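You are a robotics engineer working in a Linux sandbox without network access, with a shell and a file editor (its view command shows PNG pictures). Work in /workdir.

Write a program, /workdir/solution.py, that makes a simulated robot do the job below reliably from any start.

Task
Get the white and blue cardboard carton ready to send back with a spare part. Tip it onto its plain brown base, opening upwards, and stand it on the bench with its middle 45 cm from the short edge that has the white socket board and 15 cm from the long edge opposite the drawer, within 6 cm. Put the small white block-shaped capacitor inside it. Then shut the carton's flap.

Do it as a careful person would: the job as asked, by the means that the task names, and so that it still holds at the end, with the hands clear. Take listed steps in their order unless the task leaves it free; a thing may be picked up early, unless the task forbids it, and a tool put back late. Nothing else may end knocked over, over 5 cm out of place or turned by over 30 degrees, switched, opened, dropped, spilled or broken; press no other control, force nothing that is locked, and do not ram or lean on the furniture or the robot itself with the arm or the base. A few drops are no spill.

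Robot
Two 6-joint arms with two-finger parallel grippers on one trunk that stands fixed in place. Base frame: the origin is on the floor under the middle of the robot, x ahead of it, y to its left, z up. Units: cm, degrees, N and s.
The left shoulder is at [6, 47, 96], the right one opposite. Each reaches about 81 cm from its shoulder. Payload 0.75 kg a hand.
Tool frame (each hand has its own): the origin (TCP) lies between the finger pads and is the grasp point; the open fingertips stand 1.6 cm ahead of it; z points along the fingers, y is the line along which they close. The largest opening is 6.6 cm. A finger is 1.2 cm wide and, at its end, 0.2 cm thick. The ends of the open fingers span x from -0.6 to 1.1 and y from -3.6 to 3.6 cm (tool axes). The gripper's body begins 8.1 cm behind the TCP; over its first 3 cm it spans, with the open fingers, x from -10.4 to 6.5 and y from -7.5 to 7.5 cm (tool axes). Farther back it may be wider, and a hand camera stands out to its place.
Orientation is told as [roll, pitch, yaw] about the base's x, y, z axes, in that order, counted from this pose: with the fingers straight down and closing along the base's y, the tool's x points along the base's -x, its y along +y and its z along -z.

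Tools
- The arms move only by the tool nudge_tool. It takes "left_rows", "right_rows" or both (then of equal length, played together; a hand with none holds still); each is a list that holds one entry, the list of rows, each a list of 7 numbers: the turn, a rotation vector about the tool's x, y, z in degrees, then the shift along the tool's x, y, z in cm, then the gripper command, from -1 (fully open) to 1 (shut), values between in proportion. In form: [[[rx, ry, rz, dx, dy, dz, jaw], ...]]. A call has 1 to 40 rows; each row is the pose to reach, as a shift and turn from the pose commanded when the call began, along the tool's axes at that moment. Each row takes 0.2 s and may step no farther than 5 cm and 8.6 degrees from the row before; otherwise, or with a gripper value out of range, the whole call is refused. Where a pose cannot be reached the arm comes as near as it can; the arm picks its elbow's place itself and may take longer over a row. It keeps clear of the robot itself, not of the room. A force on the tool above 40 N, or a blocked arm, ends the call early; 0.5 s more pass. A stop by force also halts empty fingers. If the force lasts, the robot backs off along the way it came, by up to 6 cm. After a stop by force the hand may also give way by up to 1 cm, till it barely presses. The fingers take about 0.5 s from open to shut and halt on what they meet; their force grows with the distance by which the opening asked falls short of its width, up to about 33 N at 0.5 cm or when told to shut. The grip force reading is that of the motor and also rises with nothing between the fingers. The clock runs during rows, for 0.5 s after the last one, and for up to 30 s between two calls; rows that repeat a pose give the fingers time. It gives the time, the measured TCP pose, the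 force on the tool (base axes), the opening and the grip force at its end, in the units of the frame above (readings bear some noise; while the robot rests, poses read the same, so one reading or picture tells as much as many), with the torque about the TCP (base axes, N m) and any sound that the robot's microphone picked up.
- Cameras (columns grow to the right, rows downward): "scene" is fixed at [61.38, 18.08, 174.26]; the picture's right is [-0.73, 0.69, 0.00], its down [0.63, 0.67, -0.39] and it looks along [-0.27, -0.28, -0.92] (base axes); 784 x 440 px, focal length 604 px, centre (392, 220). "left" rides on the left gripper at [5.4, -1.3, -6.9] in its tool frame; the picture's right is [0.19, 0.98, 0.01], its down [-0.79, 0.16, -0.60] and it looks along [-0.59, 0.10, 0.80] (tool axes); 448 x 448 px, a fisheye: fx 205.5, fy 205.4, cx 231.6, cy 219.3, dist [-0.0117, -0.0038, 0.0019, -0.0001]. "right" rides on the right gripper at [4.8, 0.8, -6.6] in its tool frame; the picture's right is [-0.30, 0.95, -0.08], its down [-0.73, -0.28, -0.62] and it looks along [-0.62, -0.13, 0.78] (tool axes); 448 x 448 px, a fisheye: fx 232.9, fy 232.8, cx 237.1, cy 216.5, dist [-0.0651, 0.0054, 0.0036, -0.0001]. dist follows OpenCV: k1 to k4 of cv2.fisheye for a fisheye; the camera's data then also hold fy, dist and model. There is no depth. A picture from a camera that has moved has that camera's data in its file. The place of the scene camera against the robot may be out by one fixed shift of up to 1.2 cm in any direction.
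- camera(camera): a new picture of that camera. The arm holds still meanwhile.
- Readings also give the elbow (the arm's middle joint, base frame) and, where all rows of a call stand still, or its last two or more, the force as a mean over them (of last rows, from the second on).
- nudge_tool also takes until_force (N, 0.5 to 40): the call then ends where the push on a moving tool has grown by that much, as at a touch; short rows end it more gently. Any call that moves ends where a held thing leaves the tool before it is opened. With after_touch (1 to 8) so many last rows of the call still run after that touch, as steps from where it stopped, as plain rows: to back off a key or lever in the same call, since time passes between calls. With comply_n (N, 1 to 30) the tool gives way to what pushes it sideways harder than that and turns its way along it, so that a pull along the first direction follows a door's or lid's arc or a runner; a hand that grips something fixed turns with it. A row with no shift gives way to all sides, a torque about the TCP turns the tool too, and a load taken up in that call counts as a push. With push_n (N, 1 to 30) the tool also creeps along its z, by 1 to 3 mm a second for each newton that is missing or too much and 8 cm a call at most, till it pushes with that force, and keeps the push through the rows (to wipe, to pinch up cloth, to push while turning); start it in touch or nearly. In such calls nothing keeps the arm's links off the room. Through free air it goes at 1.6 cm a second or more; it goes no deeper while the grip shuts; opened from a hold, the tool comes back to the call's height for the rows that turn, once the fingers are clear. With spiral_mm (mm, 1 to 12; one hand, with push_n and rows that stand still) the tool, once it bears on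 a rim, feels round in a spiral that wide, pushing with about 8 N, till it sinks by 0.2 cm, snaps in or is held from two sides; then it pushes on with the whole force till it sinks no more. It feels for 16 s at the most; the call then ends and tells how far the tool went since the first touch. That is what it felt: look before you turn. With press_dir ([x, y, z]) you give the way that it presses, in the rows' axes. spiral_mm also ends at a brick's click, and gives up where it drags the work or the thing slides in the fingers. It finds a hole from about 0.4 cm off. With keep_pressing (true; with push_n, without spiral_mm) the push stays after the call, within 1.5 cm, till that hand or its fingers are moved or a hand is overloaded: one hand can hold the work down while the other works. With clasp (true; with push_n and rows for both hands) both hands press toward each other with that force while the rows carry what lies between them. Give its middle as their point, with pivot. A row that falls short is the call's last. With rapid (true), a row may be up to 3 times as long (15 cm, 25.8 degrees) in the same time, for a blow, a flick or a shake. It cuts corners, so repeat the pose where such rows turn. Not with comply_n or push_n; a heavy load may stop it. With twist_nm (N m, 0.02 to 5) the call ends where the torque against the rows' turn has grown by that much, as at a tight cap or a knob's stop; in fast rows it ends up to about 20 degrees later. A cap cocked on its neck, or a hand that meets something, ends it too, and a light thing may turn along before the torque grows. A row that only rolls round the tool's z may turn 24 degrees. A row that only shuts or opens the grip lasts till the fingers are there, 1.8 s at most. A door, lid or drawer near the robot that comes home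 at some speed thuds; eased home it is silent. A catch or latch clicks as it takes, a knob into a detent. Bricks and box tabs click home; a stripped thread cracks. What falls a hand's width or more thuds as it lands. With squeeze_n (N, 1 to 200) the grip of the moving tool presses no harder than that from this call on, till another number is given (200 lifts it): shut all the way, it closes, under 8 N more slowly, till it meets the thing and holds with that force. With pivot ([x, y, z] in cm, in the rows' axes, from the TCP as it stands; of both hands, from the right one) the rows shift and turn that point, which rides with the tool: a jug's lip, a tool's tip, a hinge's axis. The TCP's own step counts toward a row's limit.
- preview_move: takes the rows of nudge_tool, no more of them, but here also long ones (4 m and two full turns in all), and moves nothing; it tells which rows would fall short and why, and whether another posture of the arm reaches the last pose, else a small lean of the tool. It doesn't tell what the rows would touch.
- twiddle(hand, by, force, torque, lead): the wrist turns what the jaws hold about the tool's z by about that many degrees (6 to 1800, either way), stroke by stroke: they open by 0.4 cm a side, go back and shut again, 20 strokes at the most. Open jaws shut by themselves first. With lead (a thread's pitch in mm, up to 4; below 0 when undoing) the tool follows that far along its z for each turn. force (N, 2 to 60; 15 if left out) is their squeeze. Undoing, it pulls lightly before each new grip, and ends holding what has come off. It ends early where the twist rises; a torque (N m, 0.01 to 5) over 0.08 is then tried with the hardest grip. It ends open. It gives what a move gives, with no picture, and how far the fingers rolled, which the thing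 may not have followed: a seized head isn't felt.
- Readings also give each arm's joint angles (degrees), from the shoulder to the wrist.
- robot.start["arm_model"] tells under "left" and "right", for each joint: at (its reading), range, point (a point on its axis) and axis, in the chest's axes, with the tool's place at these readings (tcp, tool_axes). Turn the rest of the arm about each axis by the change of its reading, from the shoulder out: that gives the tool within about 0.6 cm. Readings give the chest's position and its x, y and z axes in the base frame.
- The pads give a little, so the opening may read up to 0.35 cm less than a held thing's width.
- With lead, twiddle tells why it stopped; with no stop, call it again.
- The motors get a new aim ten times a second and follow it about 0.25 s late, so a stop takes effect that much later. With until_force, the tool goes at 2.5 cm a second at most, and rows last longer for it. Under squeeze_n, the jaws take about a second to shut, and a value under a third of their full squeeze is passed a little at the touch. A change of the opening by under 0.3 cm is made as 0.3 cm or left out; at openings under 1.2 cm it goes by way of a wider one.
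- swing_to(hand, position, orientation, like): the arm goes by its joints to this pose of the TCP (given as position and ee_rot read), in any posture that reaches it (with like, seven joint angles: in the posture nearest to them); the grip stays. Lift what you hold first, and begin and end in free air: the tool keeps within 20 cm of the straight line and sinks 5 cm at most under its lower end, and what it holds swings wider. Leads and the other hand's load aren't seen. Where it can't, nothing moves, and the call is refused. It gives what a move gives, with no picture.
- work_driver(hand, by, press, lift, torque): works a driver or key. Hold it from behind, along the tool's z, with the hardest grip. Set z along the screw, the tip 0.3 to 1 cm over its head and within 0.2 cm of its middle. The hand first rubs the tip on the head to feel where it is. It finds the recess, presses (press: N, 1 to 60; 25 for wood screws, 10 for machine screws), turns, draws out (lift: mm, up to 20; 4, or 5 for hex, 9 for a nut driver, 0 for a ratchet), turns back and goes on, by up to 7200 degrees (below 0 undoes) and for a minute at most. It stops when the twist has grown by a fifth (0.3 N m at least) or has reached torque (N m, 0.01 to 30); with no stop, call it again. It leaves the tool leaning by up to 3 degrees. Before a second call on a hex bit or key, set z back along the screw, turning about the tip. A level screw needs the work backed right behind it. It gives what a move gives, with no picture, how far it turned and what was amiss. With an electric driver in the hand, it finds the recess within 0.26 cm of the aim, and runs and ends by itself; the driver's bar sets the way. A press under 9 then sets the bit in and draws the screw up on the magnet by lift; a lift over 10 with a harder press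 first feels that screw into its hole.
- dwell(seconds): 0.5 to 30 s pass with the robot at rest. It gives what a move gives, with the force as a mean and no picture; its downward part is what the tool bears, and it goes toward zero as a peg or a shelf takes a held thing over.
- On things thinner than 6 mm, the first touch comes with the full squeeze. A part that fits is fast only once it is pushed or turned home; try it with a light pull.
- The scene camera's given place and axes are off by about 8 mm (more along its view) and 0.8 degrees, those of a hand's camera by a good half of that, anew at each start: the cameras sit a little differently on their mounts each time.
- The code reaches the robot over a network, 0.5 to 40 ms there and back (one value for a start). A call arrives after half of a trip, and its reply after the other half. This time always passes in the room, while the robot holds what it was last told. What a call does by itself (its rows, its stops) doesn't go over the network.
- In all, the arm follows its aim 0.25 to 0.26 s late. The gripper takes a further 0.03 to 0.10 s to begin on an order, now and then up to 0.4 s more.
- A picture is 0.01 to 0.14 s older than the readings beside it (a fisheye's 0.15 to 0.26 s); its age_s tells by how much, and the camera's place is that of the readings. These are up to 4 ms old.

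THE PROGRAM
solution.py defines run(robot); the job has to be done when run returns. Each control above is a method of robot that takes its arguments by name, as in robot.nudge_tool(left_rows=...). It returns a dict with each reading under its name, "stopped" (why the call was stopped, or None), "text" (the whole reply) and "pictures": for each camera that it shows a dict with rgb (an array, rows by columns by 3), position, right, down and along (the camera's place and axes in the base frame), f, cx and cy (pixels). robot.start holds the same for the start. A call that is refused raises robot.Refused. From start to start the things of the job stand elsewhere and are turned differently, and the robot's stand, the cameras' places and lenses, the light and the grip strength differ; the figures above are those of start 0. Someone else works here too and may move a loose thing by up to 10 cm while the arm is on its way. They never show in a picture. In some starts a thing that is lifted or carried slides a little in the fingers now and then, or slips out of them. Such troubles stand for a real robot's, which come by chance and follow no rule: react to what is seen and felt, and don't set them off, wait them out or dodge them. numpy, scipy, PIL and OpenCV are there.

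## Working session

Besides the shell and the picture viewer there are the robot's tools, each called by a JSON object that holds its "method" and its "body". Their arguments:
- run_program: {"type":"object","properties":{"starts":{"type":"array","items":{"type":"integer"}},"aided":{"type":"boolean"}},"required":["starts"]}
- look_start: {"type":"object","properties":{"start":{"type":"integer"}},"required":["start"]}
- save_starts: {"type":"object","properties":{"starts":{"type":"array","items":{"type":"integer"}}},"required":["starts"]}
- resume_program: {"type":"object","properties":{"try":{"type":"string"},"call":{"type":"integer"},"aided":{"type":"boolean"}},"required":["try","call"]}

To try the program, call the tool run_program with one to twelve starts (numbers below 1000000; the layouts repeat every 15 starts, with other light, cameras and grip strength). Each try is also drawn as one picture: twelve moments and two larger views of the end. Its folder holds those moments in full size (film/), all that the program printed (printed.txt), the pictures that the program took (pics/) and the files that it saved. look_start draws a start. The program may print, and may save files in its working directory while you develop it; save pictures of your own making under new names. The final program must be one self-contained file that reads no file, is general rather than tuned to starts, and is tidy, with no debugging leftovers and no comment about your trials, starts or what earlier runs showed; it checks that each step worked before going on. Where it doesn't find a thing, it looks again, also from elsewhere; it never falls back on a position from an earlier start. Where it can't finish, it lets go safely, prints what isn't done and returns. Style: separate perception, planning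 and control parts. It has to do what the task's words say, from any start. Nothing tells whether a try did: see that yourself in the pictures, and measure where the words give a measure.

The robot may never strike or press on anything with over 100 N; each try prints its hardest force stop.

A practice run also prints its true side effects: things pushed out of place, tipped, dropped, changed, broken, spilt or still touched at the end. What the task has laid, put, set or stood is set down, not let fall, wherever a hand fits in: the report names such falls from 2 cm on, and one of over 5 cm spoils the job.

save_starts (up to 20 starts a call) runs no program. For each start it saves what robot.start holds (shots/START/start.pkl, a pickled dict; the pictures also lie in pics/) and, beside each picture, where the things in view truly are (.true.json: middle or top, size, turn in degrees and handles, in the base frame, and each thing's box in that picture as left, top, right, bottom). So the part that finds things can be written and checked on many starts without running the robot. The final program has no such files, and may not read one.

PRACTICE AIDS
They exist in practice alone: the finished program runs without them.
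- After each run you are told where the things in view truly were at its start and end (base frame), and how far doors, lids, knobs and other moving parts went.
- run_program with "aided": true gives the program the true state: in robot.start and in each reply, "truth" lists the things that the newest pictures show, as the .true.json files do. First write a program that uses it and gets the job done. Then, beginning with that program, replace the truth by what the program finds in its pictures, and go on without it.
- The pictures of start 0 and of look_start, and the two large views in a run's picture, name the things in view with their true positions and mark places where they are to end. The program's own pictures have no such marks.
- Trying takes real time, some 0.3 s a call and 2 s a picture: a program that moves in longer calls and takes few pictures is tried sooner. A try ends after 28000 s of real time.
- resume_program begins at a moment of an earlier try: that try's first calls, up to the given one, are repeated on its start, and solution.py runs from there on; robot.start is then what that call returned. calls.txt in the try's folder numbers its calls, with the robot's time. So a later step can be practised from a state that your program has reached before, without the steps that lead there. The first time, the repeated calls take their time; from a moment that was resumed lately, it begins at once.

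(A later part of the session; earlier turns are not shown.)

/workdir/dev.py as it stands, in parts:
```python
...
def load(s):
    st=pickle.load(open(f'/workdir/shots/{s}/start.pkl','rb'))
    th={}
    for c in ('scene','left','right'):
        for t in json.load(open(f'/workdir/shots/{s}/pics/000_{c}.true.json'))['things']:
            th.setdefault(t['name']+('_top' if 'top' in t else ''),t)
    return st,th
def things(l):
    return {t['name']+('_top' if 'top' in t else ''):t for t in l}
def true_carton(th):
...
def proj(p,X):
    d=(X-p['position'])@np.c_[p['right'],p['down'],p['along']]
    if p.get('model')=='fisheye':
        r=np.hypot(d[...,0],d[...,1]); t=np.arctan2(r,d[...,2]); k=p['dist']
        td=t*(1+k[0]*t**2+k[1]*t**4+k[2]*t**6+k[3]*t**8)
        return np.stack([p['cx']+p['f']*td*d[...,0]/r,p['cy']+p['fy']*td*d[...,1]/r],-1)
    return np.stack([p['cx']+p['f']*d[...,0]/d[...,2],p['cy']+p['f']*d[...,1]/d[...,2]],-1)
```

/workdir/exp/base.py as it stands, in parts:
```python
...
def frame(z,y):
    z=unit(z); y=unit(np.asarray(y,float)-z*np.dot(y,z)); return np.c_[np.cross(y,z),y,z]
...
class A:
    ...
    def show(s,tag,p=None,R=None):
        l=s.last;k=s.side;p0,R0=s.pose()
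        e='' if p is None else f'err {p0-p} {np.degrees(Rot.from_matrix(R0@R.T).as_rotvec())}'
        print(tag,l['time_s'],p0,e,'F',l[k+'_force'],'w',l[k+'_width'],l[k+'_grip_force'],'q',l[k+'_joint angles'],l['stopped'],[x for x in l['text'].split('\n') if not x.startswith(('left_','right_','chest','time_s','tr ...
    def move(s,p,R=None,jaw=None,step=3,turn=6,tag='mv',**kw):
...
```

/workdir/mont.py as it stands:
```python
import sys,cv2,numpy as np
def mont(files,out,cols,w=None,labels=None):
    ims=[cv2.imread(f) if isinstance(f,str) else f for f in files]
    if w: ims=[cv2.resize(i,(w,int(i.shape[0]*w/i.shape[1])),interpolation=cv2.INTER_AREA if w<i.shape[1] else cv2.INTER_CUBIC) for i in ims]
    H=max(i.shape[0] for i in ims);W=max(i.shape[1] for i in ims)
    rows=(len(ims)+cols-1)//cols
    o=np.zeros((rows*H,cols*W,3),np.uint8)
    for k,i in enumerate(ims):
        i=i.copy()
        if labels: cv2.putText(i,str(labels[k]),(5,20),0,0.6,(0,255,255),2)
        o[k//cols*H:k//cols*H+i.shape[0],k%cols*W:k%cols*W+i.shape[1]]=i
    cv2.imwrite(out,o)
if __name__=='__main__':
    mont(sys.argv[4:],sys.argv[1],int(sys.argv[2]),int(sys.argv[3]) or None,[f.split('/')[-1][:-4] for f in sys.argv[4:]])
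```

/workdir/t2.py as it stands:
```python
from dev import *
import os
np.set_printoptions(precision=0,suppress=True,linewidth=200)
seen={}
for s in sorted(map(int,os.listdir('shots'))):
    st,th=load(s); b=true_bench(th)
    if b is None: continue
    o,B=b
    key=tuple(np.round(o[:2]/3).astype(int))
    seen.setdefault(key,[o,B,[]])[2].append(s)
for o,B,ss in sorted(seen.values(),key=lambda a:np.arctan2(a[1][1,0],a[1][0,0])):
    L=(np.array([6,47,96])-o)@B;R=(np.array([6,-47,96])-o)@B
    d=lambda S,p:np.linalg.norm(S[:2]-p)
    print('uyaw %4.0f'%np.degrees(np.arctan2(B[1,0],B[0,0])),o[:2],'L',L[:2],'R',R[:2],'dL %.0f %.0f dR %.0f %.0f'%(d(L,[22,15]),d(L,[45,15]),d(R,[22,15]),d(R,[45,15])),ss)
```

View /workdir/v/a.png

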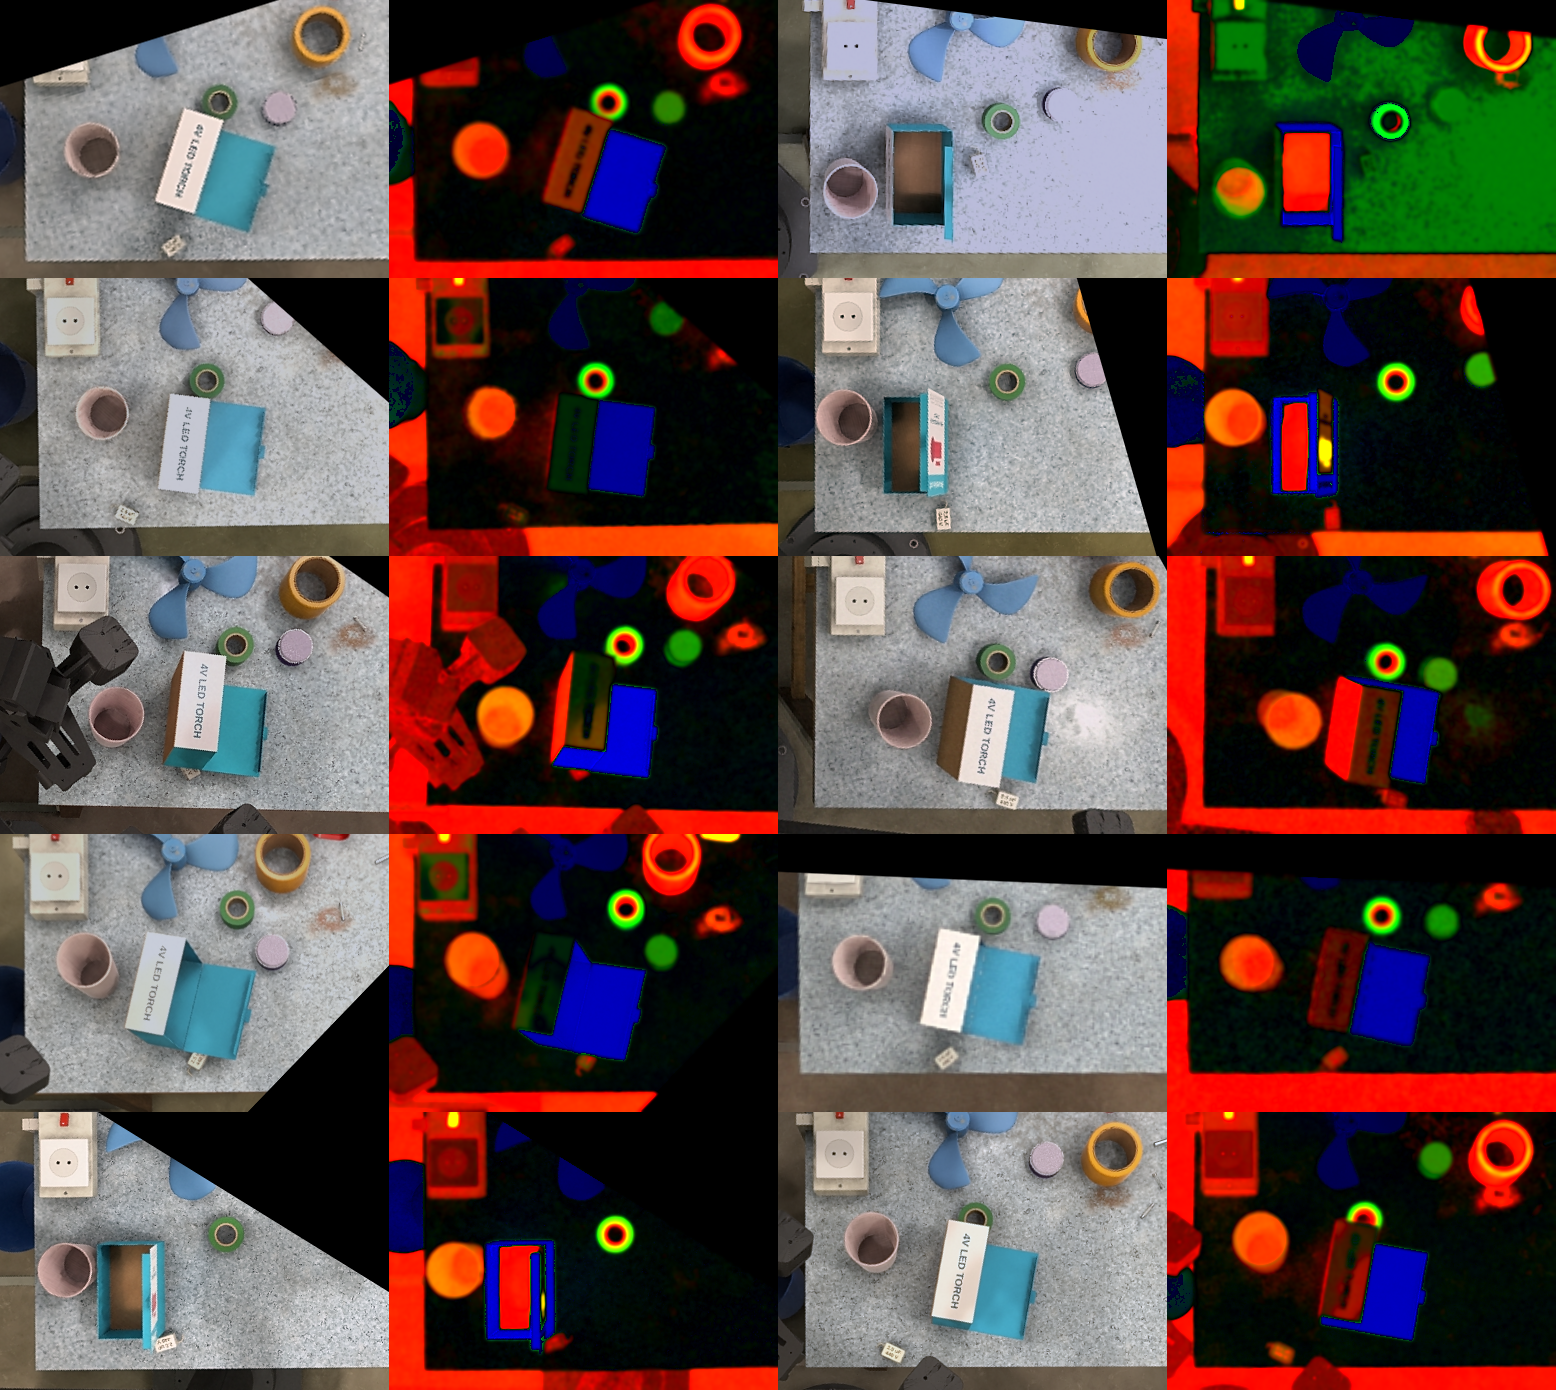

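{"method": "save_starts", "body": {"starts": [60,61,62,63,64,65,66,67,68,69,70,71,72,73,74,75,76,77,78,79]}}

```text
shots/60: start.pkl, pics/000_scene.true.json, pics/000_right.true.json, pics/000_left.true.json
shots/61: start.pkl, pics/000_scene.true.json, pics/000_right.true.json, pics/000_left.true.json
shots/62: start.pkl, pics/000_scene.true.json, pics/000_right.true.json, pics/000_left.true.json
shots/63: start.pkl, pics/000_scene.true.json, pics/000_right.true.json, pics/000_left.true.json
shots/64: start.pkl, pics/000_scene.true.json, pics/000_right.true.json, pics/000_left.true.json
shots/65: start.pkl, pics/000_scene.true.json, pics/000_right.true.json, pics/000_left.true.json
shots/66: start.pkl, pics/000_scene.true.json, pics/000_right.true.json, pics/000_left.true.json
shots/67: start.pkl, pics/000_scene.true.json, pics/000_right.true.json, pics/000_left.true.json
shots/68: start.pkl, pics/000_scene.true.json, pics/000_right.true.json, pics/000_left.true.json
shots/69: start.pkl, pics/000_scene.true.json, pics/000_right.true.json, pics/000_left.true.json
shots/70: start.pkl, pics/000_scene.true.json, pics/000_right.true.json, pics/000_left.true.json
shots/71: start.pkl, pics/000_scene.true.json, pics/000_right.true.json, pics/000_left.true.json
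shots/72: start.pkl, pics/000_scene.true.json, pics/000_right.true.json, pics/000_left.true.json
shots/73: start.pkl, pics/000_scene.true.json, pics/000_right.true.json, pics/000_left.true.json
shots/74: start.pkl, pics/000_scene.true.json, pics/000_right.true.json, pics/000_left.true.json
shots/75: start.pkl, pics/000_scene.true.json, pics/000_right.true.json, pics/000_left.true.json
shots/76: start.pkl, pics/000_scene.true.json, pics/000_right.true.json, pics/000_left.true.json
shots/77: start.pkl, pics/000_scene.true.json, pics/000_right.true.json, pics/000_left.true.json
shots/78: start.pkl, pics/000_scene.true.json, pics/000_right.true.json, pics/000_left.true.json
shots/79: start.pkl, pics/000_scene.true.json, pics/000_right.true.json, pics/000_left.true.json
```

{"method": "save_starts", "body": {"starts": [80,81,82,83,84,85,86,87,88,89,90,91,92,93,94,95,96,97,98,99]}}

```text
shots/80: start.pkl, pics/000_scene.true.json, pics/000_right.true.json, pics/000_left.true.json
shots/81: start.pkl, pics/000_scene.true.json, pics/000_right.true.json, pics/000_left.true.json
shots/82: start.pkl, pics/000_scene.true.json, pics/000_right.true.json, pics/000_left.true.json
shots/83: start.pkl, pics/000_scene.true.json, pics/000_right.true.json, pics/000_left.true.json
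shots/84: start.pkl, pics/000_scene.true.json, pics/000_right.true.json, pics/000_left.true.json
shots/85: start.pkl, pics/000_scene.true.json, pics/000_right.true.json, pics/000_left.true.json
shots/86: start.pkl, pics/000_scene.true.json, pics/000_right.true.json, pics/000_left.true.json
shots/87: start.pkl, pics/000_scene.true.json, pics/000_right.true.json, pics/000_left.true.json
shots/88: start.pkl, pics/000_scene.true.json, pics/000_right.true.json, pics/000_left.true.json
shots/89: start.pkl, pics/000_scene.true.json, pics/000_right.true.json, pics/000_left.true.json
shots/90: start.pkl, pics/000_scene.true.json, pics/000_right.true.json, pics/000_left.true.json
shots/91: start.pkl, pics/000_scene.true.json, pics/000_right.true.json, pics/000_left.true.json
shots/92: start.pkl, pics/000_scene.true.json, pics/000_right.true.json, pics/000_left.true.json
shots/93: start.pkl, pics/000_scene.true.json, pics/000_right.true.json, pics/000_left.true.json
shots/94: start.pkl, pics/000_scene.true.json, pics/000_right.true.json, pics/000_left.true.json
shots/95: start.pkl, pics/000_scene.true.json, pics/000_right.true.json, pics/000_left.true.json
shots/96: start.pkl, pics/000_scene.true.json, pics/000_right.true.json, pics/000_left.true.json
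shots/97: start.pkl, pics/000_scene.true.json, pics/000_right.true.json, pics/000_left.true.json
shots/98: start.pkl, pics/000_scene.true.json, pics/000_right.true.json, pics/000_left.true.json
shots/99: start.pkl, pics/000_scene.true.json, pics/000_right.true.json, pics/000_left.true.json
```

```bash
cd /workdir; python3 t2.py | awk '{print}' | cut -c1-110 | grep -E "\[(6|7|8|9)[0-9][],]" ; mkdir -p src; cat > src/a_model.py <<'E'
"""Stand the carton on its place on the bench, put the capacitor in and shut the flap.

Lengths are in cm and angles in degrees. Poses are 4x4 matrices; most helpers take stacks of them.
All places are told as the scene camera sees them, and each arm learns from its own camera how its
readings differ from that.
"""
from collections import namedtuple
from dataclasses import dataclass, replace
from itertools import product

import cv2
import numpy as np
from scipy import ndimage
from scipy.spatial.transform import Rotation


# ======================================================================================
# Geometry
# ======================================================================================

X, Y, Z = np.eye(3)


def norm(vectors):
    return np.sqrt(np.einsum("...i,...i->...", vectors, vectors))


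def unit(vectors):
    return vectors / (norm(vectors)[..., None] + 1e-12)


def ramp(value, zero, one):
    return np.clip((value - zero) / (one - zero), 0.0, 1.0)


def shift(offset):
    offset = np.asarray(offset, float)
    pose = np.tile(np.eye(4), offset.shape[:-1] + (1, 1))
    pose[..., :3, 3] = offset
    return pose


def turn(axis, angle=1.0):
    """The turn about an axis through the origin; without an angle, `axis` is a rotation vector."""
    vector = np.asarray(angle, float)[..., None] * axis
    pose = shift(np.zeros(vector.shape))
    matrices = Rotation.from_rotvec(vector.reshape(-1, 3), degrees=True).as_matrix()
    pose[..., :3, :3] = matrices.reshape(vector.shape[:-1] + (3, 3))
    return pose


def inverse(pose):
    return np.linalg.inv(pose)


def origin(pose):
    return pose[..., :3, 3]


def apply(pose, points):
    """Points (n, 3) of a pose's own frame, told in the outer frame."""
    return points @ np.swapaxes(pose[..., :3, :3], -1, -2) + pose[..., None, :3, 3]


def nudged(pose, rotation_vector, offset):
    """The pose turned about its own origin and shifted, both in the outer frame's axes."""
    return shift(origin(pose) + offset) @ turn(rotation_vector) @ shift(-origin(pose)) @ pose


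def difference(start, end):
    """The rotation vector and the offset with which `nudged` takes start to end."""
    matrices = end[..., :3, :3] @ np.swapaxes(start[..., :3, :3], -1, -2)
    vectors = Rotation.from_matrix(matrices.reshape(-1, 3, 3)).as_rotvec(degrees=True)
    return vectors.reshape(matrices.shape[:-1]), origin(end) - origin(start)


def blend(start, end, fraction):
    rotation_vector, offset = difference(start, end)
    return nudged(start, rotation_vector * fraction, offset * fraction)


def backed(pose, distance):
    """The tool pose drawn back along its fingers."""
    return pose @ shift(-distance * Z)


def raised(pose, height):
    return shift(height * Z) @ pose


def angle_between(first, second):
    return np.degrees(np.arccos(np.clip(np.sum(first * second, -1), -1.0, 1.0)))


def combinations(*choices):
    """One array per argument, together running through all combinations."""
    return np.array(list(product(*choices)), float).T


def box_distance(points, low, high):
    """Distance of points from an axis-aligned box, negative inside."""
    beyond = np.maximum(low - points, points - high)
    return norm(np.maximum(beyond, 0.0)) + np.minimum(beyond.max(-1), 0.0)


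def box_corners(half):
    return np.array(list(product((-1, 1), repeat=3))) * half


# ======================================================================================
# What the things and the robot are like
# ======================================================================================

GOAL = np.array([45.0, 15.0, 0.0])      # from the socket board's edge, from the front edge
USUAL_BENCH_HEIGHT = 76.0               # only seeds the search in the first picture

CARTON_HALF = np.array([5.0, 8.0, 3.45])
HINGE = np.array([-5.0, 0.0, 3.5])
FLAP_LENGTH = 10.0
CAPACITOR_HALF = np.array([1.85, 1.2, 0.9])

OTHER, TEAL, WHITE, BROWN = range(4)

# A flat piece of card. In the carton's frame x runs from the hinge to the front wall and z from
# the base to the opening; pieces on the flap are told from the hinge, as they lie when it is shut.
Panel = namedtuple("Panel", "on_flap low high paint_below paint_above")
PANELS = [Panel(on_flap, np.array(low), np.array(high), below, above) for on_flap, low, high, below, above in (
    (False, (-4.9, -7.9, -3.35), (4.9, 7.9, -3.35), BROWN, BROWN),    # base
    (False, (4.9, -7.9, -3.35), (4.9, 7.9, 3.45), TEAL, WHITE),       # front wall
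    (False, (-4.9, -7.9, -3.35), (-4.9, 7.9, 3.45), TEAL, TEAL),      # hinge wall
    (False, (-4.9, -7.9, -3.35), (4.9, -7.9, 3.45), TEAL, TEAL),      # end wall
    (False, (-4.9, 7.9, -3.35), (4.9, 7.9, 3.45), TEAL, TEAL),        # end wall
    (True, (0.0, -8.0, 0.0), (10.0, 4.4, 0.0), TEAL, WHITE),          # flap, printed part
    (True, (0.0, 4.4, 0.0), (10.0, 8.0, 0.0), TEAL, TEAL),            # flap, coloured band
    (True, (9.6, -7.2, -1.4), (9.6, 7.2, 0.0), TEAL, TEAL),           # tuck lip
    (True, (10.0, -1.1, 0.0), (10.9, 1.1, 0.0), TEAL, TEAL),          # pull tab
)]
PAINTS = np.array([paint for panel in PANELS for paint in panel[3:]] + [OTHER])


@dataclass(frozen=True)
class Carton:
    pose: np.ndarray
    flap: float

    @property
    def centre(self):
        return origin(self.pose)

    @property
    def flap_pose(self):
        return self.pose @ shift(HINGE) @ turn(-Y, self.flap)

    @property
    def tilt(self):
        return angle_between(self.pose[..., :3, 2], Z)

    @property
    def corners(self):
        tips = np.array([[FLAP_LENGTH, -CARTON_HALF[1], 0.0], [FLAP_LENGTH, CARTON_HALF[1], 0.0]])
        return np.concatenate([apply(self.pose, box_corners(CARTON_HALF)), apply(self.flap_pose, tips)], -2)

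    def distance(self, points, body=True, flap=True):
        """Distance of points from the nearest card of the chosen parts."""
        nearest = np.inf
        for on_flap, wanted in ((False, body), (True, flap)):
            if wanted:
                local = apply(inverse(self.flap_pose if on_flap else self.pose), points)
                for panel in PANELS:
                    if panel.on_flap == on_flap:
                        nearest = np.minimum(nearest, norm(local - np.clip(local, panel.low, panel.high)))
        return nearest

    def trace(self, eye, rays):
        """The face (an index into PAINTS, -1 for none) that each ray meets first, and how far off."""
        face = np.full(rays.shape[:-1], -1)
        depth = np.full(rays.shape[:-1], np.inf)
        seen_from = [((eye - origin(pose)) @ pose[:3, :3], rays @ pose[:3, :3])
                     for pose in (self.pose, self.flap_pose)]
        for index, panel in enumerate(PANELS):
            start, way = seen_from[panel.on_flap]
            normal = int(np.argmin(panel.high - panel.low))
            reach = (panel.low[normal] - start[normal]) / (way[..., normal] + 1e-12)
            hit = (reach > 0) & (reach < depth)
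            for axis in {0, 1, 2} - {normal}:
                at = start[axis] + reach * way[..., axis]
                hit &= (at >= panel.low[axis]) & (at <= panel.high[axis])
            face[hit] = 2 * index + (start[normal] > panel.low[normal])
            depth[hit] = reach[hit]
        return face, depth


FULL_OPENING = 6.6
FINGERTIP = np.array([0.35, 0.0, 1.6])
# Balls that fill one finger: z, the x of each ball, the distance from the pad's plane, radius.
FINGER_BALLS = ((1.35, (0.0, 0.7), 0.15, 0.3), (0.6, (-0.2, 0.85), 0.42, 0.42), (-0.3, (-0.5, 1.0), 0.68, 0.55),
                (-1.4, (-0.75, 1.15), 1.0, 0.75), (-2.7, (-1.05, 1.25), 1.4, 1.0), (-4.1, (-1.35, 1.7), 1.68, 1.2),
                (-5.5, (-1.55, 1.95), 1.75, 1.2), (-7.0, (-1.1, 1.1), 1.75, 1.2))
# Balls (x, y, z, radius) that fill the fingers' rail, the motor, the side bracket and the wrist.
BODY_BALLS = [(x, y, -8.9, 1.4) for x in (-1.0, 1.0) for y in np.linspace(-6.4, 6.4, 7)] + [
    (-1.2, 0.0, -12.5, 3.5), (-0.8, 0.0, -16.0, 3.6), (-6.0, 0.0, -12.7, 1.8), (-9.5, 0.0, -12.0, 3.1),
    (0.0, 0.0, -20.0, 4.2)]
TRUNK_PLATE = (np.array([-19.0, -61.0, 79.0]), np.array([19.0, 61.0, 83.5]))


class ArmModel:
    """Kinematics and shape of one arm. Postures are six joint angles, signed as for the right arm."""

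    LOW = np.array([-170.0, -100.0, 11.3, -175.0, 0.0, -175.0])
    HIGH = np.array([170.0, 70.0, 172.0, 175.0, 126.0, 175.0])
    UPPER_ARM = np.array([6.0, 0.0, 30.0])
    FOREARM = 30.0
    HAND = 19.97
    PARKED = np.array([0.0, -42.0, 100.0, 0.0, 112.0, 0.0])

    def __init__(self, side, shoulder, camera_mount):
        self.side = side
        self.shoulder = shoulder
        self.camera_mount = camera_mount

    def posture(self, readings):
        angles = np.delete(np.array(readings[self.side + "_joint angles"], float), 2)
        return angles * ((-1, 1, 1, -1, 1, -1) if self.side == "left" else 1)

    def links(self, posture):
        """Poses of the elbow and of the tool."""
        joint = np.moveaxis(posture, -1, 0)
        elbow = shift(self.shoulder) @ turn(Z, joint[0]) @ turn(Y, joint[1]) @ shift(self.UPPER_ARM)
        wrist = elbow @ turn(Y, joint[2]) @ shift(self.FOREARM * Z) @ turn(Z, joint[3]) @ turn(Y, joint[4])
        return elbow, wrist @ turn(Z, joint[5]) @ shift(self.HAND * Z)

    def tool_pose(self, posture):
        return self.links(posture)[1]

    def solve(self, tool):
        """The posture for a tool pose, and the reach that is left over (below 0: out of reach)."""
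        wrist = origin(backed(tool, self.HAND)) - self.shoulder
        span, upper, fore = norm(wrist), norm(self.UPPER_ARM), self.FOREARM
        bend = np.arccos(np.clip((span ** 2 - upper ** 2 - fore ** 2) / (2 * upper * fore), -1, 1))
        lean = (np.arctan2(norm(wrist[..., :2]), wrist[..., 2])
                - np.arctan2(fore * np.sin(bend), upper + fore * np.cos(bend)))
        heading = np.arctan2(wrist[..., 1], wrist[..., 0])
        crank = np.arctan2(self.UPPER_ARM[0], self.UPPER_ARM[2])
        rest = turn(Y, -np.degrees(lean + bend)) @ turn(Z, -np.degrees(heading)) @ tool
        angles = (heading, lean - crank, bend + crank, np.arctan2(rest[..., 1, 2], rest[..., 0, 2]),
                  np.arccos(np.clip(rest[..., 2, 2], -1, 1)), np.arctan2(rest[..., 2, 1], -rest[..., 2, 0]))
        return np.degrees(np.stack(angles, -1)), upper + fore - span

    def hand_balls(self, opening):
        """Centres (tool frame) and radii of balls that fill the hand, from the fingertips back."""
        balls = [(x, sign * (opening / 2 + out), z, radius)
                 for z, xs, out, radius in FINGER_BALLS for x in xs for sign in (-1, 1)]
        balls = np.array(balls + BODY_BALLS + [(*origin(backed(self.camera_mount, 1.2)), 1.4)])
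        return balls[:, :3], balls[:, 3]

    def arm_balls(self, posture):
        """Centres and radii of balls that fill the upper arm and the forearm."""
        elbow, tool = self.links(posture)
        elbow, wrist = origin(elbow), origin(backed(tool, self.HAND))
        centres = [start + (end - start) * fraction for start, end in ((self.shoulder, elbow), (elbow, wrist))
                   for fraction in np.linspace(0.2, 1.0, 6)]
        return np.stack(centres, -2), np.full(len(centres), 4.2)
E
cat > src/b_carton.py <<'E'


# ======================================================================================
# Perception: pictures
# ======================================================================================

def camera_pose(picture):
    pose = shift(picture["position"])
    axes = np.column_stack([picture["right"], picture["down"], picture["along"]])
    pose[:3, :3] = Rotation.from_matrix(axes).as_matrix()
    return pose


def blurred(image, sigma):
    return cv2.GaussianBlur(image.astype(np.float32), (0, 0), sigma)


def sample(image, pixels, outside=0.0):
    """The image's values at an array (rows, columns, 2) of pixel positions."""
    pixels = np.clip(pixels, -1e4, 1e4).astype(np.float32)
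    return cv2.remap(image, pixels[..., 0], pixels[..., 1], cv2.INTER_LINEAR, borderValue=outside)


class View:
    """A picture with its lens and pose. Colours are scaled so that the bench top is about (1, 1, 1)."""

    FISHEYE_FIELD = 64.0

    def __init__(self, picture):
        self.pose = camera_pose(picture)
        self.focal = np.array([picture["f"], picture.get("fy", picture["f"])], float)
        self.middle = np.array([picture["cx"], picture["cy"]], float) - 0.5
        self.distortion = np.array(picture["dist"], float) if picture.get("model") == "fisheye" else None
        rgb = np.asarray(picture["rgb"], np.float32)
        self.clipped = (rgb.max(2) > 251).astype(np.float32)
        self.colour = rgb / self._bench_colour(rgb)
        self.paint = self._paint_likelihoods()
        self.blind = np.zeros(rgb.shape[:2], np.float32)
        if self.distortion is not None:
            self._mark_blind(lambda rays: angle_between(rays, self.pose[:3, 2]) > self.FISHEYE_FIELD)

    @staticmethod
    def _bench_colour(rgb):
        smooth = blurred(rgb, 1.5)
        darkest, brightest = smooth.min(2), smooth.max(2)
        bright = (darkest > 0.6 * np.percentile(darkest, 98)) & (darkest > 0.6 * brightest)
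        if not bright.any():
            return np.full(3, 200.0, np.float32)
        grain = blurred(np.abs(rgb - smooth).mean(2), 3.0)
        speckled = bright & (grain >= np.percentile(grain[bright], 40))
        unclipped = speckled & (rgb.max(2) < 250)
        tint = np.median(unit(rgb[unclipped if unclipped.sum() > 300 else speckled] + 1.0), 0)
        return (tint / tint.mean() * np.median(smooth[speckled].mean(1))).astype(np.float32)

    def _paint_likelihoods(self):
        red, green, blue = cv2.split(blurred(self.colour, 0.6))
        brightest = np.maximum(np.maximum(red, green), blue)
        darkest = np.minimum(np.minimum(red, green), blue)
        teal = ramp((np.minimum(green, blue) - red) / (brightest + 0.03), 0.22, 0.36)
        teal *= ramp(green / (blue + 0.01), 0.6, 0.75)
        brown = ramp((red - blue) / (brightest + 0.03), 0.2, 0.38)
        white = np.maximum(ramp(darkest, 0.9, 1.15), self.clipped) * ramp(darkest / (brightest + 0.01), 0.6, 0.75)
        return np.dstack([1 - teal, teal, white, brown]).astype(np.float32)

    def _mark_blind(self, test):
        height, width = self.blind.shape
        coarse = test(self.rays(self.pixel_grid(4))).astype(np.float32)
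        self.blind = np.maximum(self.blind, cv2.resize(coarse, (width, height)))

    def hide_behind(self, centres, radii):
        """Marks as blind what these balls cover."""
        offsets = centres - self.eye
        apart = norm(offsets) > 1.2 * radii
        offsets, radii = offsets[apart], radii[apart]
        self._mark_blind(lambda rays: (rays @ offsets.T > np.sqrt(norm(offsets) ** 2 - radii ** 2)).any(-1))

    @property
    def eye(self):
        return origin(self.pose)

    def pixel_grid(self, step):
        height, width = self.blind.shape
        return np.dstack(np.meshgrid(np.arange((step - 1) / 2, width, step), np.arange((step - 1) / 2, height, step)))

    def _stretch(self, angle):
        return 1 + sum(k * angle ** (2 * power + 2) for power, k in enumerate(self.distortion))

    def project(self, points, pose=None):
        pose = self.pose if pose is None else pose
        local = (points - origin(pose)) @ pose[:3, :3]
        if self.distortion is None:
            return self.middle + self.focal * local[..., :2] / np.maximum(local[..., 2:], 1e-3)
        angle = np.minimum(np.arctan2(norm(local[..., :2]), local[..., 2]), 1.6)
        return self.middle + self.focal * unit(local[..., :2]) * (angle * self._stretch(angle))[..., None]

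    def rays(self, pixels):
        flat = (pixels - self.middle) / self.focal
        radius = norm(flat)
        angle = np.arctan(radius)
        if self.distortion is not None:
            for _ in range(8):
                angle = np.minimum(radius / self._stretch(angle), 1.6)
        local = np.concatenate([unit(flat) * np.sin(angle)[..., None], np.cos(angle)[..., None]], -1)
        return local @ self.pose[:3, :3].T

    def on_level(self, pixels, height):
        """Where the pixels' rays meet the level plane at this height."""
        rays = self.rays(pixels)
        return self.eye + rays * (height - self.eye[2]) / np.minimum(rays[..., 2:], -1e-3)


# ======================================================================================
# Perception: the carton
# ======================================================================================

def _edge_samples(spacing=0.6):
    """Points along the outline of each panel, the outline's direction there, and who rides on the flap."""
    points, directions, on_flap = [], [], []
    for panel in PANELS:
        size = panel.high - panel.low
        for along, across in product(np.flatnonzero(size), repeat=2):
            if along != across:
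                count = max(2, round(size[along] / spacing))
                for step, far in product(range(count), (0, 1)):
                    point = panel.low.copy()
                    point[along] += size[along] * (step + 0.5) / count
                    point[across] += size[across] * far
                    points.append(point)
                    directions.append(np.eye(3)[along])
                    on_flap.append(panel.on_flap)
    _, distinct = np.unique(np.round(np.column_stack([points, on_flap]), 2), axis=0, return_index=True)
    return np.array(points)[distinct], np.array(directions)[distinct], np.array(on_flap)[distinct]


EDGE_POINTS, EDGE_DIRECTIONS, EDGE_ON_FLAP = _edge_samples()


def edge_points(carton, ahead=0.0):
    points = EDGE_POINTS + ahead * EDGE_DIRECTIONS
    return np.where(EDGE_ON_FLAP[:, None], apply(carton.flap_pose, points), apply(carton.pose, points))


EdgeMatch = namedtuple("EdgeMatch", "index pixel normal weight")


def match_edges(view, carton, window):
    """For the carton's visible edge points, the best fitting picture edge within `window` pixels."""
    points = edge_points(carton)
    pixel = view.project(points)
    tangent = unit(view.project(edge_points(carton, 0.05)) - pixel)
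    normal = tangent[:, ::-1] * (1, -1)
    rays = np.stack([unit(points - view.eye), view.rays(pixel - 2 * normal), view.rays(pixel + 2 * normal)])
    face, depth = carton.trace(view.eye, rays)
    usable = (depth[0] > norm(points - view.eye) - 0.2) & (face[1] != face[2])
    index = np.flatnonzero(usable & (sample(view.blind, pixel[None], 1.0)[0] < 0.1))
    pixel, tangent, normal = pixel[index], tangent[index], normal[index]
    if not len(index):
        return EdgeMatch(index, pixel, normal, np.zeros(0))

    steps = np.arange(-window - 2, window + 2.1, 0.5)
    line = pixel[:, None] + steps[:, None] * normal[:, None]
    colour, paint = (np.mean([sample(image, line + side * tangent[:, None]) for side in (-1.5, 0, 1.5)], 0)
                     for image in (view.colour, view.paint))
    contrast = norm(colour[:, 5:-3] - colour[:, 3:-5]) / (norm(colour).mean(1, keepdims=True) + 0.15)
    strength = contrast / (contrast + 0.08) * (sample(view.blind, line[:, 4:-4], 1.0) < 0.1)
    paint[..., WHITE] = paint[..., OTHER] * (0.4 + 0.6 * paint[..., WHITE])
    paint[..., BROWN] = paint[..., OTHER] * (0.4 + 0.6 * paint[..., BROWN])
    rows = np.arange(len(index))
    before, after = PAINTS[face[1, index]], PAINTS[face[2, index]]
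    strength *= paint[rows, :-8, before] * paint[rows, 8:, after]
    is_peak = contrast >= ndimage.maximum_filter1d(contrast, 5, axis=1)
    score = strength * is_peak * np.exp(-(steps[4:-4] / window) ** 2)
    best = np.clip(score.argmax(1), 2, score.shape[1] - 3)
    near = best[:, None] + np.arange(-2, 3)
    share = contrast[rows[:, None], near] ** 2 + 1e-9
    offset = (share * steps[4:-4][near]).sum(1) / share.sum(1)
    distinct = np.where((before == TEAL) != (after == TEAL), 1.0, 0.6 if window < 6 else 0.15)
    return EdgeMatch(index, pixel + offset[:, None] * normal, normal, score[rows, best] * distinct)


def fit_carton(carton, views, prior, windows, tool=None):
    """Fits the carton's pose and flap angle to the edges in the views.

    `prior(carton, tool)` gives further residuals, in standard deviations. With a tool pose, the last
    view rides on that tool, whose pose is fitted too. Returns the carton and the tool pose.
    """
    count = 7 if tool is None else 13
    mount = None if tool is None else inverse(tool) @ views[-1].pose

    def varied(change):
        moved = Carton(nudged(carton.pose, change[:3], change[3:6]), carton.flap + change[6])
        return moved, None if tool is None else nudged(tool, change[7:10], change[10:])

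    def residuals(change):
        moved, moved_tool = varied(change)
        points = edge_points(moved)
        parts = []
        for view, match in zip(views, matches):
            pose = moved_tool @ mount if tool is not None and view is views[-1] else view.pose
            parts.append(((view.project(points[match.index], pose) - match.pixel) * match.normal).sum(1))
        return np.concatenate(parts + [prior(moved, moved_tool)])

    for window in windows:
        coarseness = [1.0 if view.distortion is None else 2.5 for view in views]
        matches = [match_edges(view, carton, window * scale) for view, scale in zip(views, coarseness)]
        weight = np.concatenate([match.weight for match in matches])
        noise = np.concatenate([np.full(len(match.index), scale) for match, scale in zip(matches, coarseness)])
        base = residuals(np.zeros(count))
        slope = np.column_stack([(residuals(0.01 * axis) - base) / 0.01 for axis in np.eye(count)])
        change, trust = np.zeros(count), np.ones(len(base))
        for spread in (1.0, 0.5, 0.3, 0.25):
            error = (base + slope @ change)[:len(weight)] / noise
            trust[:len(weight)] = weight / (1 + (error / (spread * window)) ** 2) / (1.5 * noise) ** 2
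            change = -np.linalg.solve((slope.T * trust) @ slope + 0.02 * np.eye(count), (slope.T * trust) @ base)
        carton, tool = varied(change)
        carton = replace(carton, flap=float(np.clip(carton.flap, -1.0, 152.0)))
        if tool is not None:
            views[-1].pose = tool @ mount
    return carton, tool


def resting_residuals(carton, bench_height, height_doubt=0.15):
    """How far the carton is from touching the bench and from lying flat; it may lean on something."""
    upward = carton.pose[2, :3]
    lean = np.degrees(np.delete(upward, np.argmax(np.abs(upward))))
    gap = carton.corners[:, 2].min() - bench_height
    return np.append(lean / np.clip(0.8 * norm(lean), 0.7, 6.0), gap / height_doubt)


def teal_agreement(view, carton):
    """Overlap (0 to 1) of the teal that the view shows round the carton with the teal that it should show,
    and the share of the carton that is in sight."""
    pixels = view.pixel_grid(2)
    outline = view.project(edge_points(carton))
    low = np.clip((outline.min(0) - 12) // 2, 0, None).astype(int)
    high = np.clip((outline.max(0) + 12) // 2, 0, None).astype(int)
    pixels = pixels[low[1]:high[1], low[0]:high[0]]
    if not pixels.size:
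        return 0.0, 0.0
    face, _ = carton.trace(view.eye, view.rays(pixels))
    in_sight = sample(view.blind, pixels, 1.0) < 0.1
    expected = (PAINTS[face] == TEAL) & in_sight
    seen = (sample(view.paint, pixels)[..., TEAL] > 0.5) & in_sight
    return ((expected & seen).sum() / max((expected | seen).sum(), 1),
            (in_sight & (face >= 0)).sum() / max((face >= 0).sum(), 1))


def paint_evidence(paint, blind):
    """Per pixel and paint, how much the pixel speaks for a face of that paint."""
    teal = paint[..., TEAL]
    evidence = np.dstack([0 * teal, 2 * teal - 1, 0.45 * paint[..., WHITE] - 0.2 - teal - 0.3 * paint[..., BROWN],
                          0.9 * paint[..., BROWN] - 0.5 - 0.5 * teal])
    return (evidence * (1 - blind[..., None])).astype(np.float32)


# The sides that the carton can rest on, each with a bonus for how readily it does.
RESTS = ((np.eye(4), 1.0), (turn(Y, -90), 1.0), (turn(Y, 90), 0.85), (turn(X, 90), 0.85), (turn(X, -90), 0.85))


def find_carton(view, bench_height, height_doubt=0.15):
    """Searches the whole scene picture for the carton, however it rests. None if it is not there."""
    count, labels, stats, middles = cv2.connectedComponentsWithStats(
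        cv2.dilate((view.paint[..., TEAL] > 0.9).astype(np.uint8), np.ones((7, 7), np.uint8)))
    if count < 2:
        return None
    mass = ndimage.sum_labels(view.paint[..., TEAL] > 0.9, labels, np.arange(1, count))
    seed = view.on_level(middles[1 + mass.argmax()], bench_height + 5.0)

    def level_grid(cell, reach):
        steps = np.arange(-reach, reach + 1) * cell
        return seed + steps[None, :, None] * X + steps[:, None, None] * Y

    def evidence_on(grid):
        pixels = view.project(grid)
        return paint_evidence(sample(view.paint, pixels), sample(view.blind, pixels, 1.0))

    cell, reach, play = 0.8, 22, 13
    coarse = evidence_on(level_grid(cell, reach + play))[..., 1:]
    rays = unit(level_grid(cell, reach) - view.eye)
    guesses = []
    for (rest, bonus), yaw in product(RESTS, range(0, 360, 12)):
        pose = turn(Z, yaw) @ rest
        pose = shift([*seed[:2], bench_height + np.abs(pose[2, :3]) @ CARTON_HALF]) @ pose
        options = []
        for flap in (0, 30, 60, 75, 90, 110, 140):
            carton = Carton(pose, flap)
            if carton.corners[:, 2].min() > bench_height - 0.5:
                template = np.eye(4, dtype=np.float32)[PAINTS[carton.trace(view.eye, rays)[0]]][..., 1:]
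                _, score, _, at = cv2.minMaxLoc(cv2.matchTemplate(coarse, template, cv2.TM_CCORR))
                options.append((score * bonus, bonus, Carton(shift([*(np.array(at) - play) * cell, 0]) @ pose, flap)))
        guesses.append(max(options, key=lambda option: option[0]))
    guesses.sort(key=lambda guess: -guess[0])

    grid = level_grid(0.3, 75)
    fine, rays = evidence_on(grid), unit(grid - view.eye)
    windows = np.array([1.6, 1.6, 1.2, 1.0, 0.8, 0.6, 0.5, 0.4]) * view.focal[0] / norm(seed - view.eye)
    results = []
    for _, bonus, carton in guesses[:10]:
        carton, _ = fit_carton(carton, [view], lambda c, _: resting_residuals(c, bench_height, height_doubt),
                               np.maximum(windows, 2.0))
        paints = PAINTS[carton.trace(view.eye, rays)[0]]
        results.append((bonus * np.take_along_axis(fine, paints[..., None], 2).sum(), carton))
    carton = max(results, key=lambda result: result[0])[1]
    return carton if teal_agreement(view, carton)[0] > 0.45 else None
E
cat > build.sh <<'E'
#!/bin/bash
cat /workdir/src/[a-y]_*.py > /workdir/sol.py
E
chmod +x build.sh; ./build.sh
cat >> dev.py <<'E'
def draw_carton(S,view,carton,im,col=(0,0,255),k=1):
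    pts=S.edge_points(carton);_,d=carton.trace(view.eye,S.unit(pts-view.eye))
    for q in view.project(pts[d>S.norm(pts-view.eye)-.2]): cv2.circle(im,tuple(np.round((q+.5)*k-.5).astype(int).tolist()),1 if k>1 else 0,col,-1)
def crop_carton(S,view,carton,size=256,span=32):
    k=3;im=cv2.resize(np.clip(view.colour[...,::-1]*180,0,255).astype(np.uint8),None,fx=k,fy=k,interpolation=cv2.INTER_CUBIC)
    draw_carton(S,view,carton,im,k=k)
    w=int(span*k*view.focal[0]/S.norm(carton.centre-view.eye))
    return cv2.resize(cv2.getRectSubPix(im,(w,w),tuple(map(float,view.project(carton.corners.mean(0))*k))),(size,size),interpolation=cv2.INTER_AREA)
def T(c,R):
    M=np.eye(4);M[:3,:3]=R;M[:3,3]=c;return M
E
cat > t6.py <<'E'
import os;os.environ['OMP_NUM_THREADS']=os.environ['OPENBLAS_NUM_THREADS']='1'
from dev import *
import sol as S,time
from mont import mont
from multiprocessing import Pool
np.set_printoptions(precision=1,suppress=True,linewidth=200)
def one(s):
    st,th=load(s);c,R,f=true_carton(th);t=time.time()
    v=S.View(st['pictures']['scene']);k=S.find_carton(v,76,2.0)
    if k is None: return s,None,None
    r,d=S.difference(T(c,R),k.pose)
    return s,np.r_[r,d,k.flap-f,S.teal_agreement(v,k)[0]*100,time.time()-t],crop_carton(S,v,k)
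if __name__=='__main__':
    res=Pool(2).map(one,range(100))
    A=np.array([r[1] for r in res if r[1] is not None]);print('none',[r[0] for r in res if r[1] is None])
    print('med',np.median(A,0),'mad',1.48*np.median(np.abs(A-np.median(A,0)),0))
    res=[r for r in res if r[1] is not None]
    res.sort(key=lambda r:-max(np.abs(r[1][:3]).max(),abs(r[1][6])/3))
    for r in res[:12]:print(r[0],r[1])
    mont([r[2] for r in res[:12]],'v/a.png',4,None,[r[0] for r in res[:12]])
E
time python3 t6.py
```

```text
uyaw -130 [ 60. -34.] L [-27. -93.] R [ 45. -33.] dL 119 130 dR 53 48 [85]
uyaw  -89 [24. 36.] L [-11. -17.] R [ 83. -19.] dL 47 65 dR 69 51 [93]
uyaw  -85 [23. 24.] L [-25. -15.] R [ 69. -23.] dL 56 76 dR 60 45 [61, 70]
uyaw  -39 [10. 79.] L [ 17. -28.] R [  76. -101.] dL 43 51 dR 128 120 [90]
none [45, 70]
med [ 0.2 -0.1  0.1  0.2  0.3  1.  -0.1 91.9  1.7] mad [0.6 0.6 0.5 1.1 1.  1.  1.5 7.3 0. ]
65 [ 10.1  10.1  -0.9  -0.6   0.9   1.9 -17.9  76.1   1.7]
93 [  8.7  -1.1  -1.    0.5   2.8  -0.7 -12.5  82.    1.8]
16 [ 0.1 -0.3  0.3  0.5  3.   2.2 20.8 89.2  1.6]
36 [-0.5 -0.7  0.1  0.2  1.9  0.6 20.2 94.9  1.7]
56 [ 3.  -6.7  1.7 -0.8 -0.5 -0.  13.6 94.4  1.6]
51 [ 5.9 -3.8 -0.3 -0.2  0.   2.1 14.3 89.4  1.7]
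71 [ 3.9 -5.1  0.2  1.5 -0.5 -0.8  1.6 93.4  1.7]
80 [-3.9  4.8 -1.4  0.2  1.2  0.4 -8.2 94.9  1.7]
23 [ 1.5 -1.5 -0.4  1.   0.1  1.3 13.7 61.1  1.7]
20 [ 3.5  4.2  0.4  0.5  0.1  1.7  1.9 92.1  1.7]
99 [-1.1 -1.5 -0.2  2.1 -2.5  2.5 11.7 98.1  1.7]
59 [-0.9 -0.5  0.3  2.7 -1.4  2.   9.2 98.2  1.6]
real	1m27.948s
user	2m46.779s
sys	0m0.823s
```

View /workdir/v/a.png

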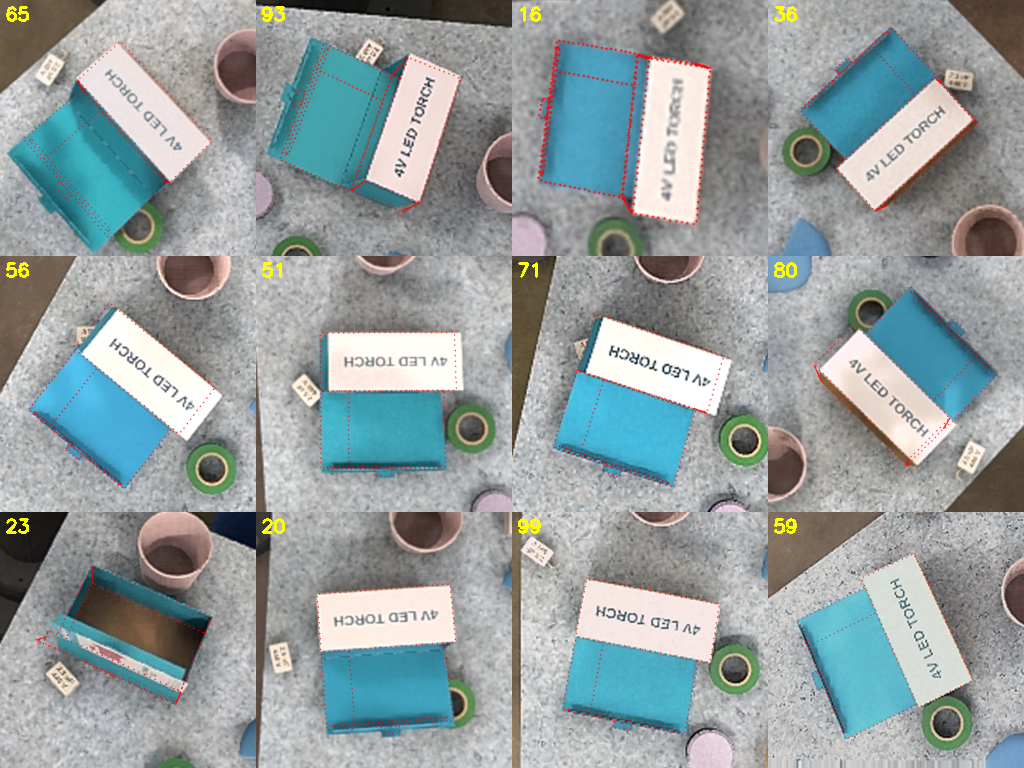

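```bash
cd /workdir; cat >> dev.py <<'E'
def read_pose(l,side):
    from scipy.spatial.transform import Rotation as Rot
    return T(l[side+'_position'],Rot.from_euler('xyz',l[side+'_ee_rot'],degrees=True).as_matrix()@np.diag([-1,1,-1]))
def shown(view,k=1):
    return cv2.resize(np.clip(view.colour[...,::-1]*180*(1-.5*view.blind[...,None])+view.blind[...,None]*[40,0,40],0,255).astype(np.uint8),None,fx=k,fy=k,interpolation=cv2.INTER_CUBIC)
E
cat > t7.py <<'E'
from dev import *
import sol as S
from mont import mont
np.set_printoptions(precision=1,suppress=True,linewidth=200)
ims=[]
for run,ks in (('008_start52',(0,1,2,4,5,8,13,15,17)),('009_start52',(4,11)),('007_start37',(0,1,2,13)),('006_start4',(6,8,9))):
    L=pickle.load(open(f'runs/{run}/log.pkl','rb'))
    for k in ks:
        r,l=L[k];p=r['pictures']['right'];c,R,f=true_carton(things(r['truth']))
        v=S.View(p);tool=read_pose(l,'right');m=S.ArmModel('right',np.array([6,-47,96.]),S.inverse(tool)@v.pose)
        b,rad=m.hand_balls(l['right_width']);v.hide_behind(S.apply(tool,b)[:-1],rad[:-1]+.5)
        k0=S.Carton(T(c,R),f)
        def prior(k,t):
            a,b=S.difference(k0.pose,k.pose);d,e=S.difference(tool,t)
            return np.r_[a/.02,b/.01,(k.flap-f)/5,d/4,e/1.5]
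        k1,t1=S.fit_carton(k0,[v],prior,[10,10,8,6,5,4,3,2,2],tool)
        a,b=S.difference(tool,t1)
        print(run,k,'rot',a,'tool',a@tool[:3,:3],'pos',b,'flap %.1f'%(k1.flap-f),np.array(S.teal_agreement(v,k1))*100)
        if (run[:3],k) in (('008',1),('008',4),('008',17),('009',11),('007',13),('006',8)):
            im=shown(v,2);draw_carton(S,v,k1,im,k=2);ims.append(cv2.resize(im[:620],None,fx=.6,fy=.6,interpolation=cv2.INTER_AREA))
for s in (45,70,23):
    st,th=load(s);v=S.View(st['pictures']['scene']);im=shown(v);im[v.paint[...,1]>.9]=(0,255,255);ims.append(cv2.resize(im,(537,301)))
mont(ims,'v/a.png',3)
E
python3 t7.py
```

```text
008_start52 0 rot [ 1.9 -0.7 -0.8] tool [ 0.8 -1.9  0.8] pos [-0.5  0.7  1. ] flap -0.9 [ 81.9 100. ]
008_start52 1 rot [ 2.9 -0.2 -0.1] tool [ 0.3 -2.8  0.2] pos [-0.7  0.3  1.1] flap -0.3 [92.9 98. ]
008_start52 2 rot [ 2.4 -0.3 -0.5] tool [ 0.3 -2.4  0.6] pos [-0.7  0.4  1. ] flap -0.0 [95.5 95.6]
008_start52 4 rot [ 2.5 -0.4 -0.5] tool [ 0.4 -2.5  0.6] pos [-0.5  0.2  0.5] flap 0.2 [95.5 78.6]
008_start52 5 rot [ 1.9 -0.7 -1. ] tool [ 0.6 -1.9  1.2] pos [-0.5  0.2  0.6] flap -1.4 [95.5 70.6]
008_start52 8 rot [ 2.8 -0.5 -0.9] tool [ 0.5 -2.8  0.9] pos [-0.5  0.2  0.4] flap -1.4 [95.  55.7]
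008_start52 13 rot [ 1.2 -2.5 -0.8] tool [ 2.3 -1.   1.3] pos [-0.1 -0.5  0.5] flap -1.2 [95.  55.4]
008_start52 15 rot [ 1.4 -2.5  0.4] tool [ 2.6 -1.2  0.2] pos [-0.3  0.1  0.2] flap -0.3 [ 89.6 100. ]
008_start52 17 rot [-2.  -1.  -2.3] tool [ 3.1 -0.9  0.2] pos [-1.  -1.2  0.4] flap 0.5 [75.8 83.8]
009_start52 4 rot [-0.9  0.2 -2.2] tool [2.2 0.2 1. ] pos [-1.4 -1.2  0. ] flap -1.2 [68.7 90.4]
009_start52 11 rot [-1.2 -1.1 -3. ] tool [ 2.9 -1.1  1.6] pos [-1.6  0.2  1.3] flap 1.0 [69.5 95.5]
007_start37 0 rot [ 2.9 -0.9 -1.2] tool [ 1.1 -2.9  1.2] pos [-0.7  0.8  0.5] flap -0.2 [ 88.1 100. ]
007_start37 1 rot [ 3.8 -0.5 -0.3] tool [ 0.7 -3.7  0.4] pos [-0.6  0.3  0.6] flap 1.1 [95.  87.5]
007_start37 2 rot [ 3.6  0.4 -0.8] tool [-0.3 -3.6  0.8] pos [-0.4  0.4  0.1] flap 0.0 [95.4 90.6]
007_start37 13 rot [ 3.1 -2.5 -0.4] tool [ 2.5 -3.   0.9] pos [ 0.1 -0.  -0.4] flap 0.8 [95.4 66. ]
006_start4 6 rot [ 1.2  1.  -0.4] tool [-0.9 -1.2  0.4] pos [ 0.   0.  -0.4] flap 2.7 [87.8 99.4]
006_start4 8 rot [ 0.3  0.1 -0.3] tool [-0.1 -0.3  0.4] pos [ 0.1 -0.1 -0.4] flap 2.7 [86.9 98.6]
006_start4 9 rot [-0.1 -0.  -0.2] tool [0.  0.1 0.2] pos [ 0.   0.  -0.4] flap 2.0 [89.7 95.8]
```

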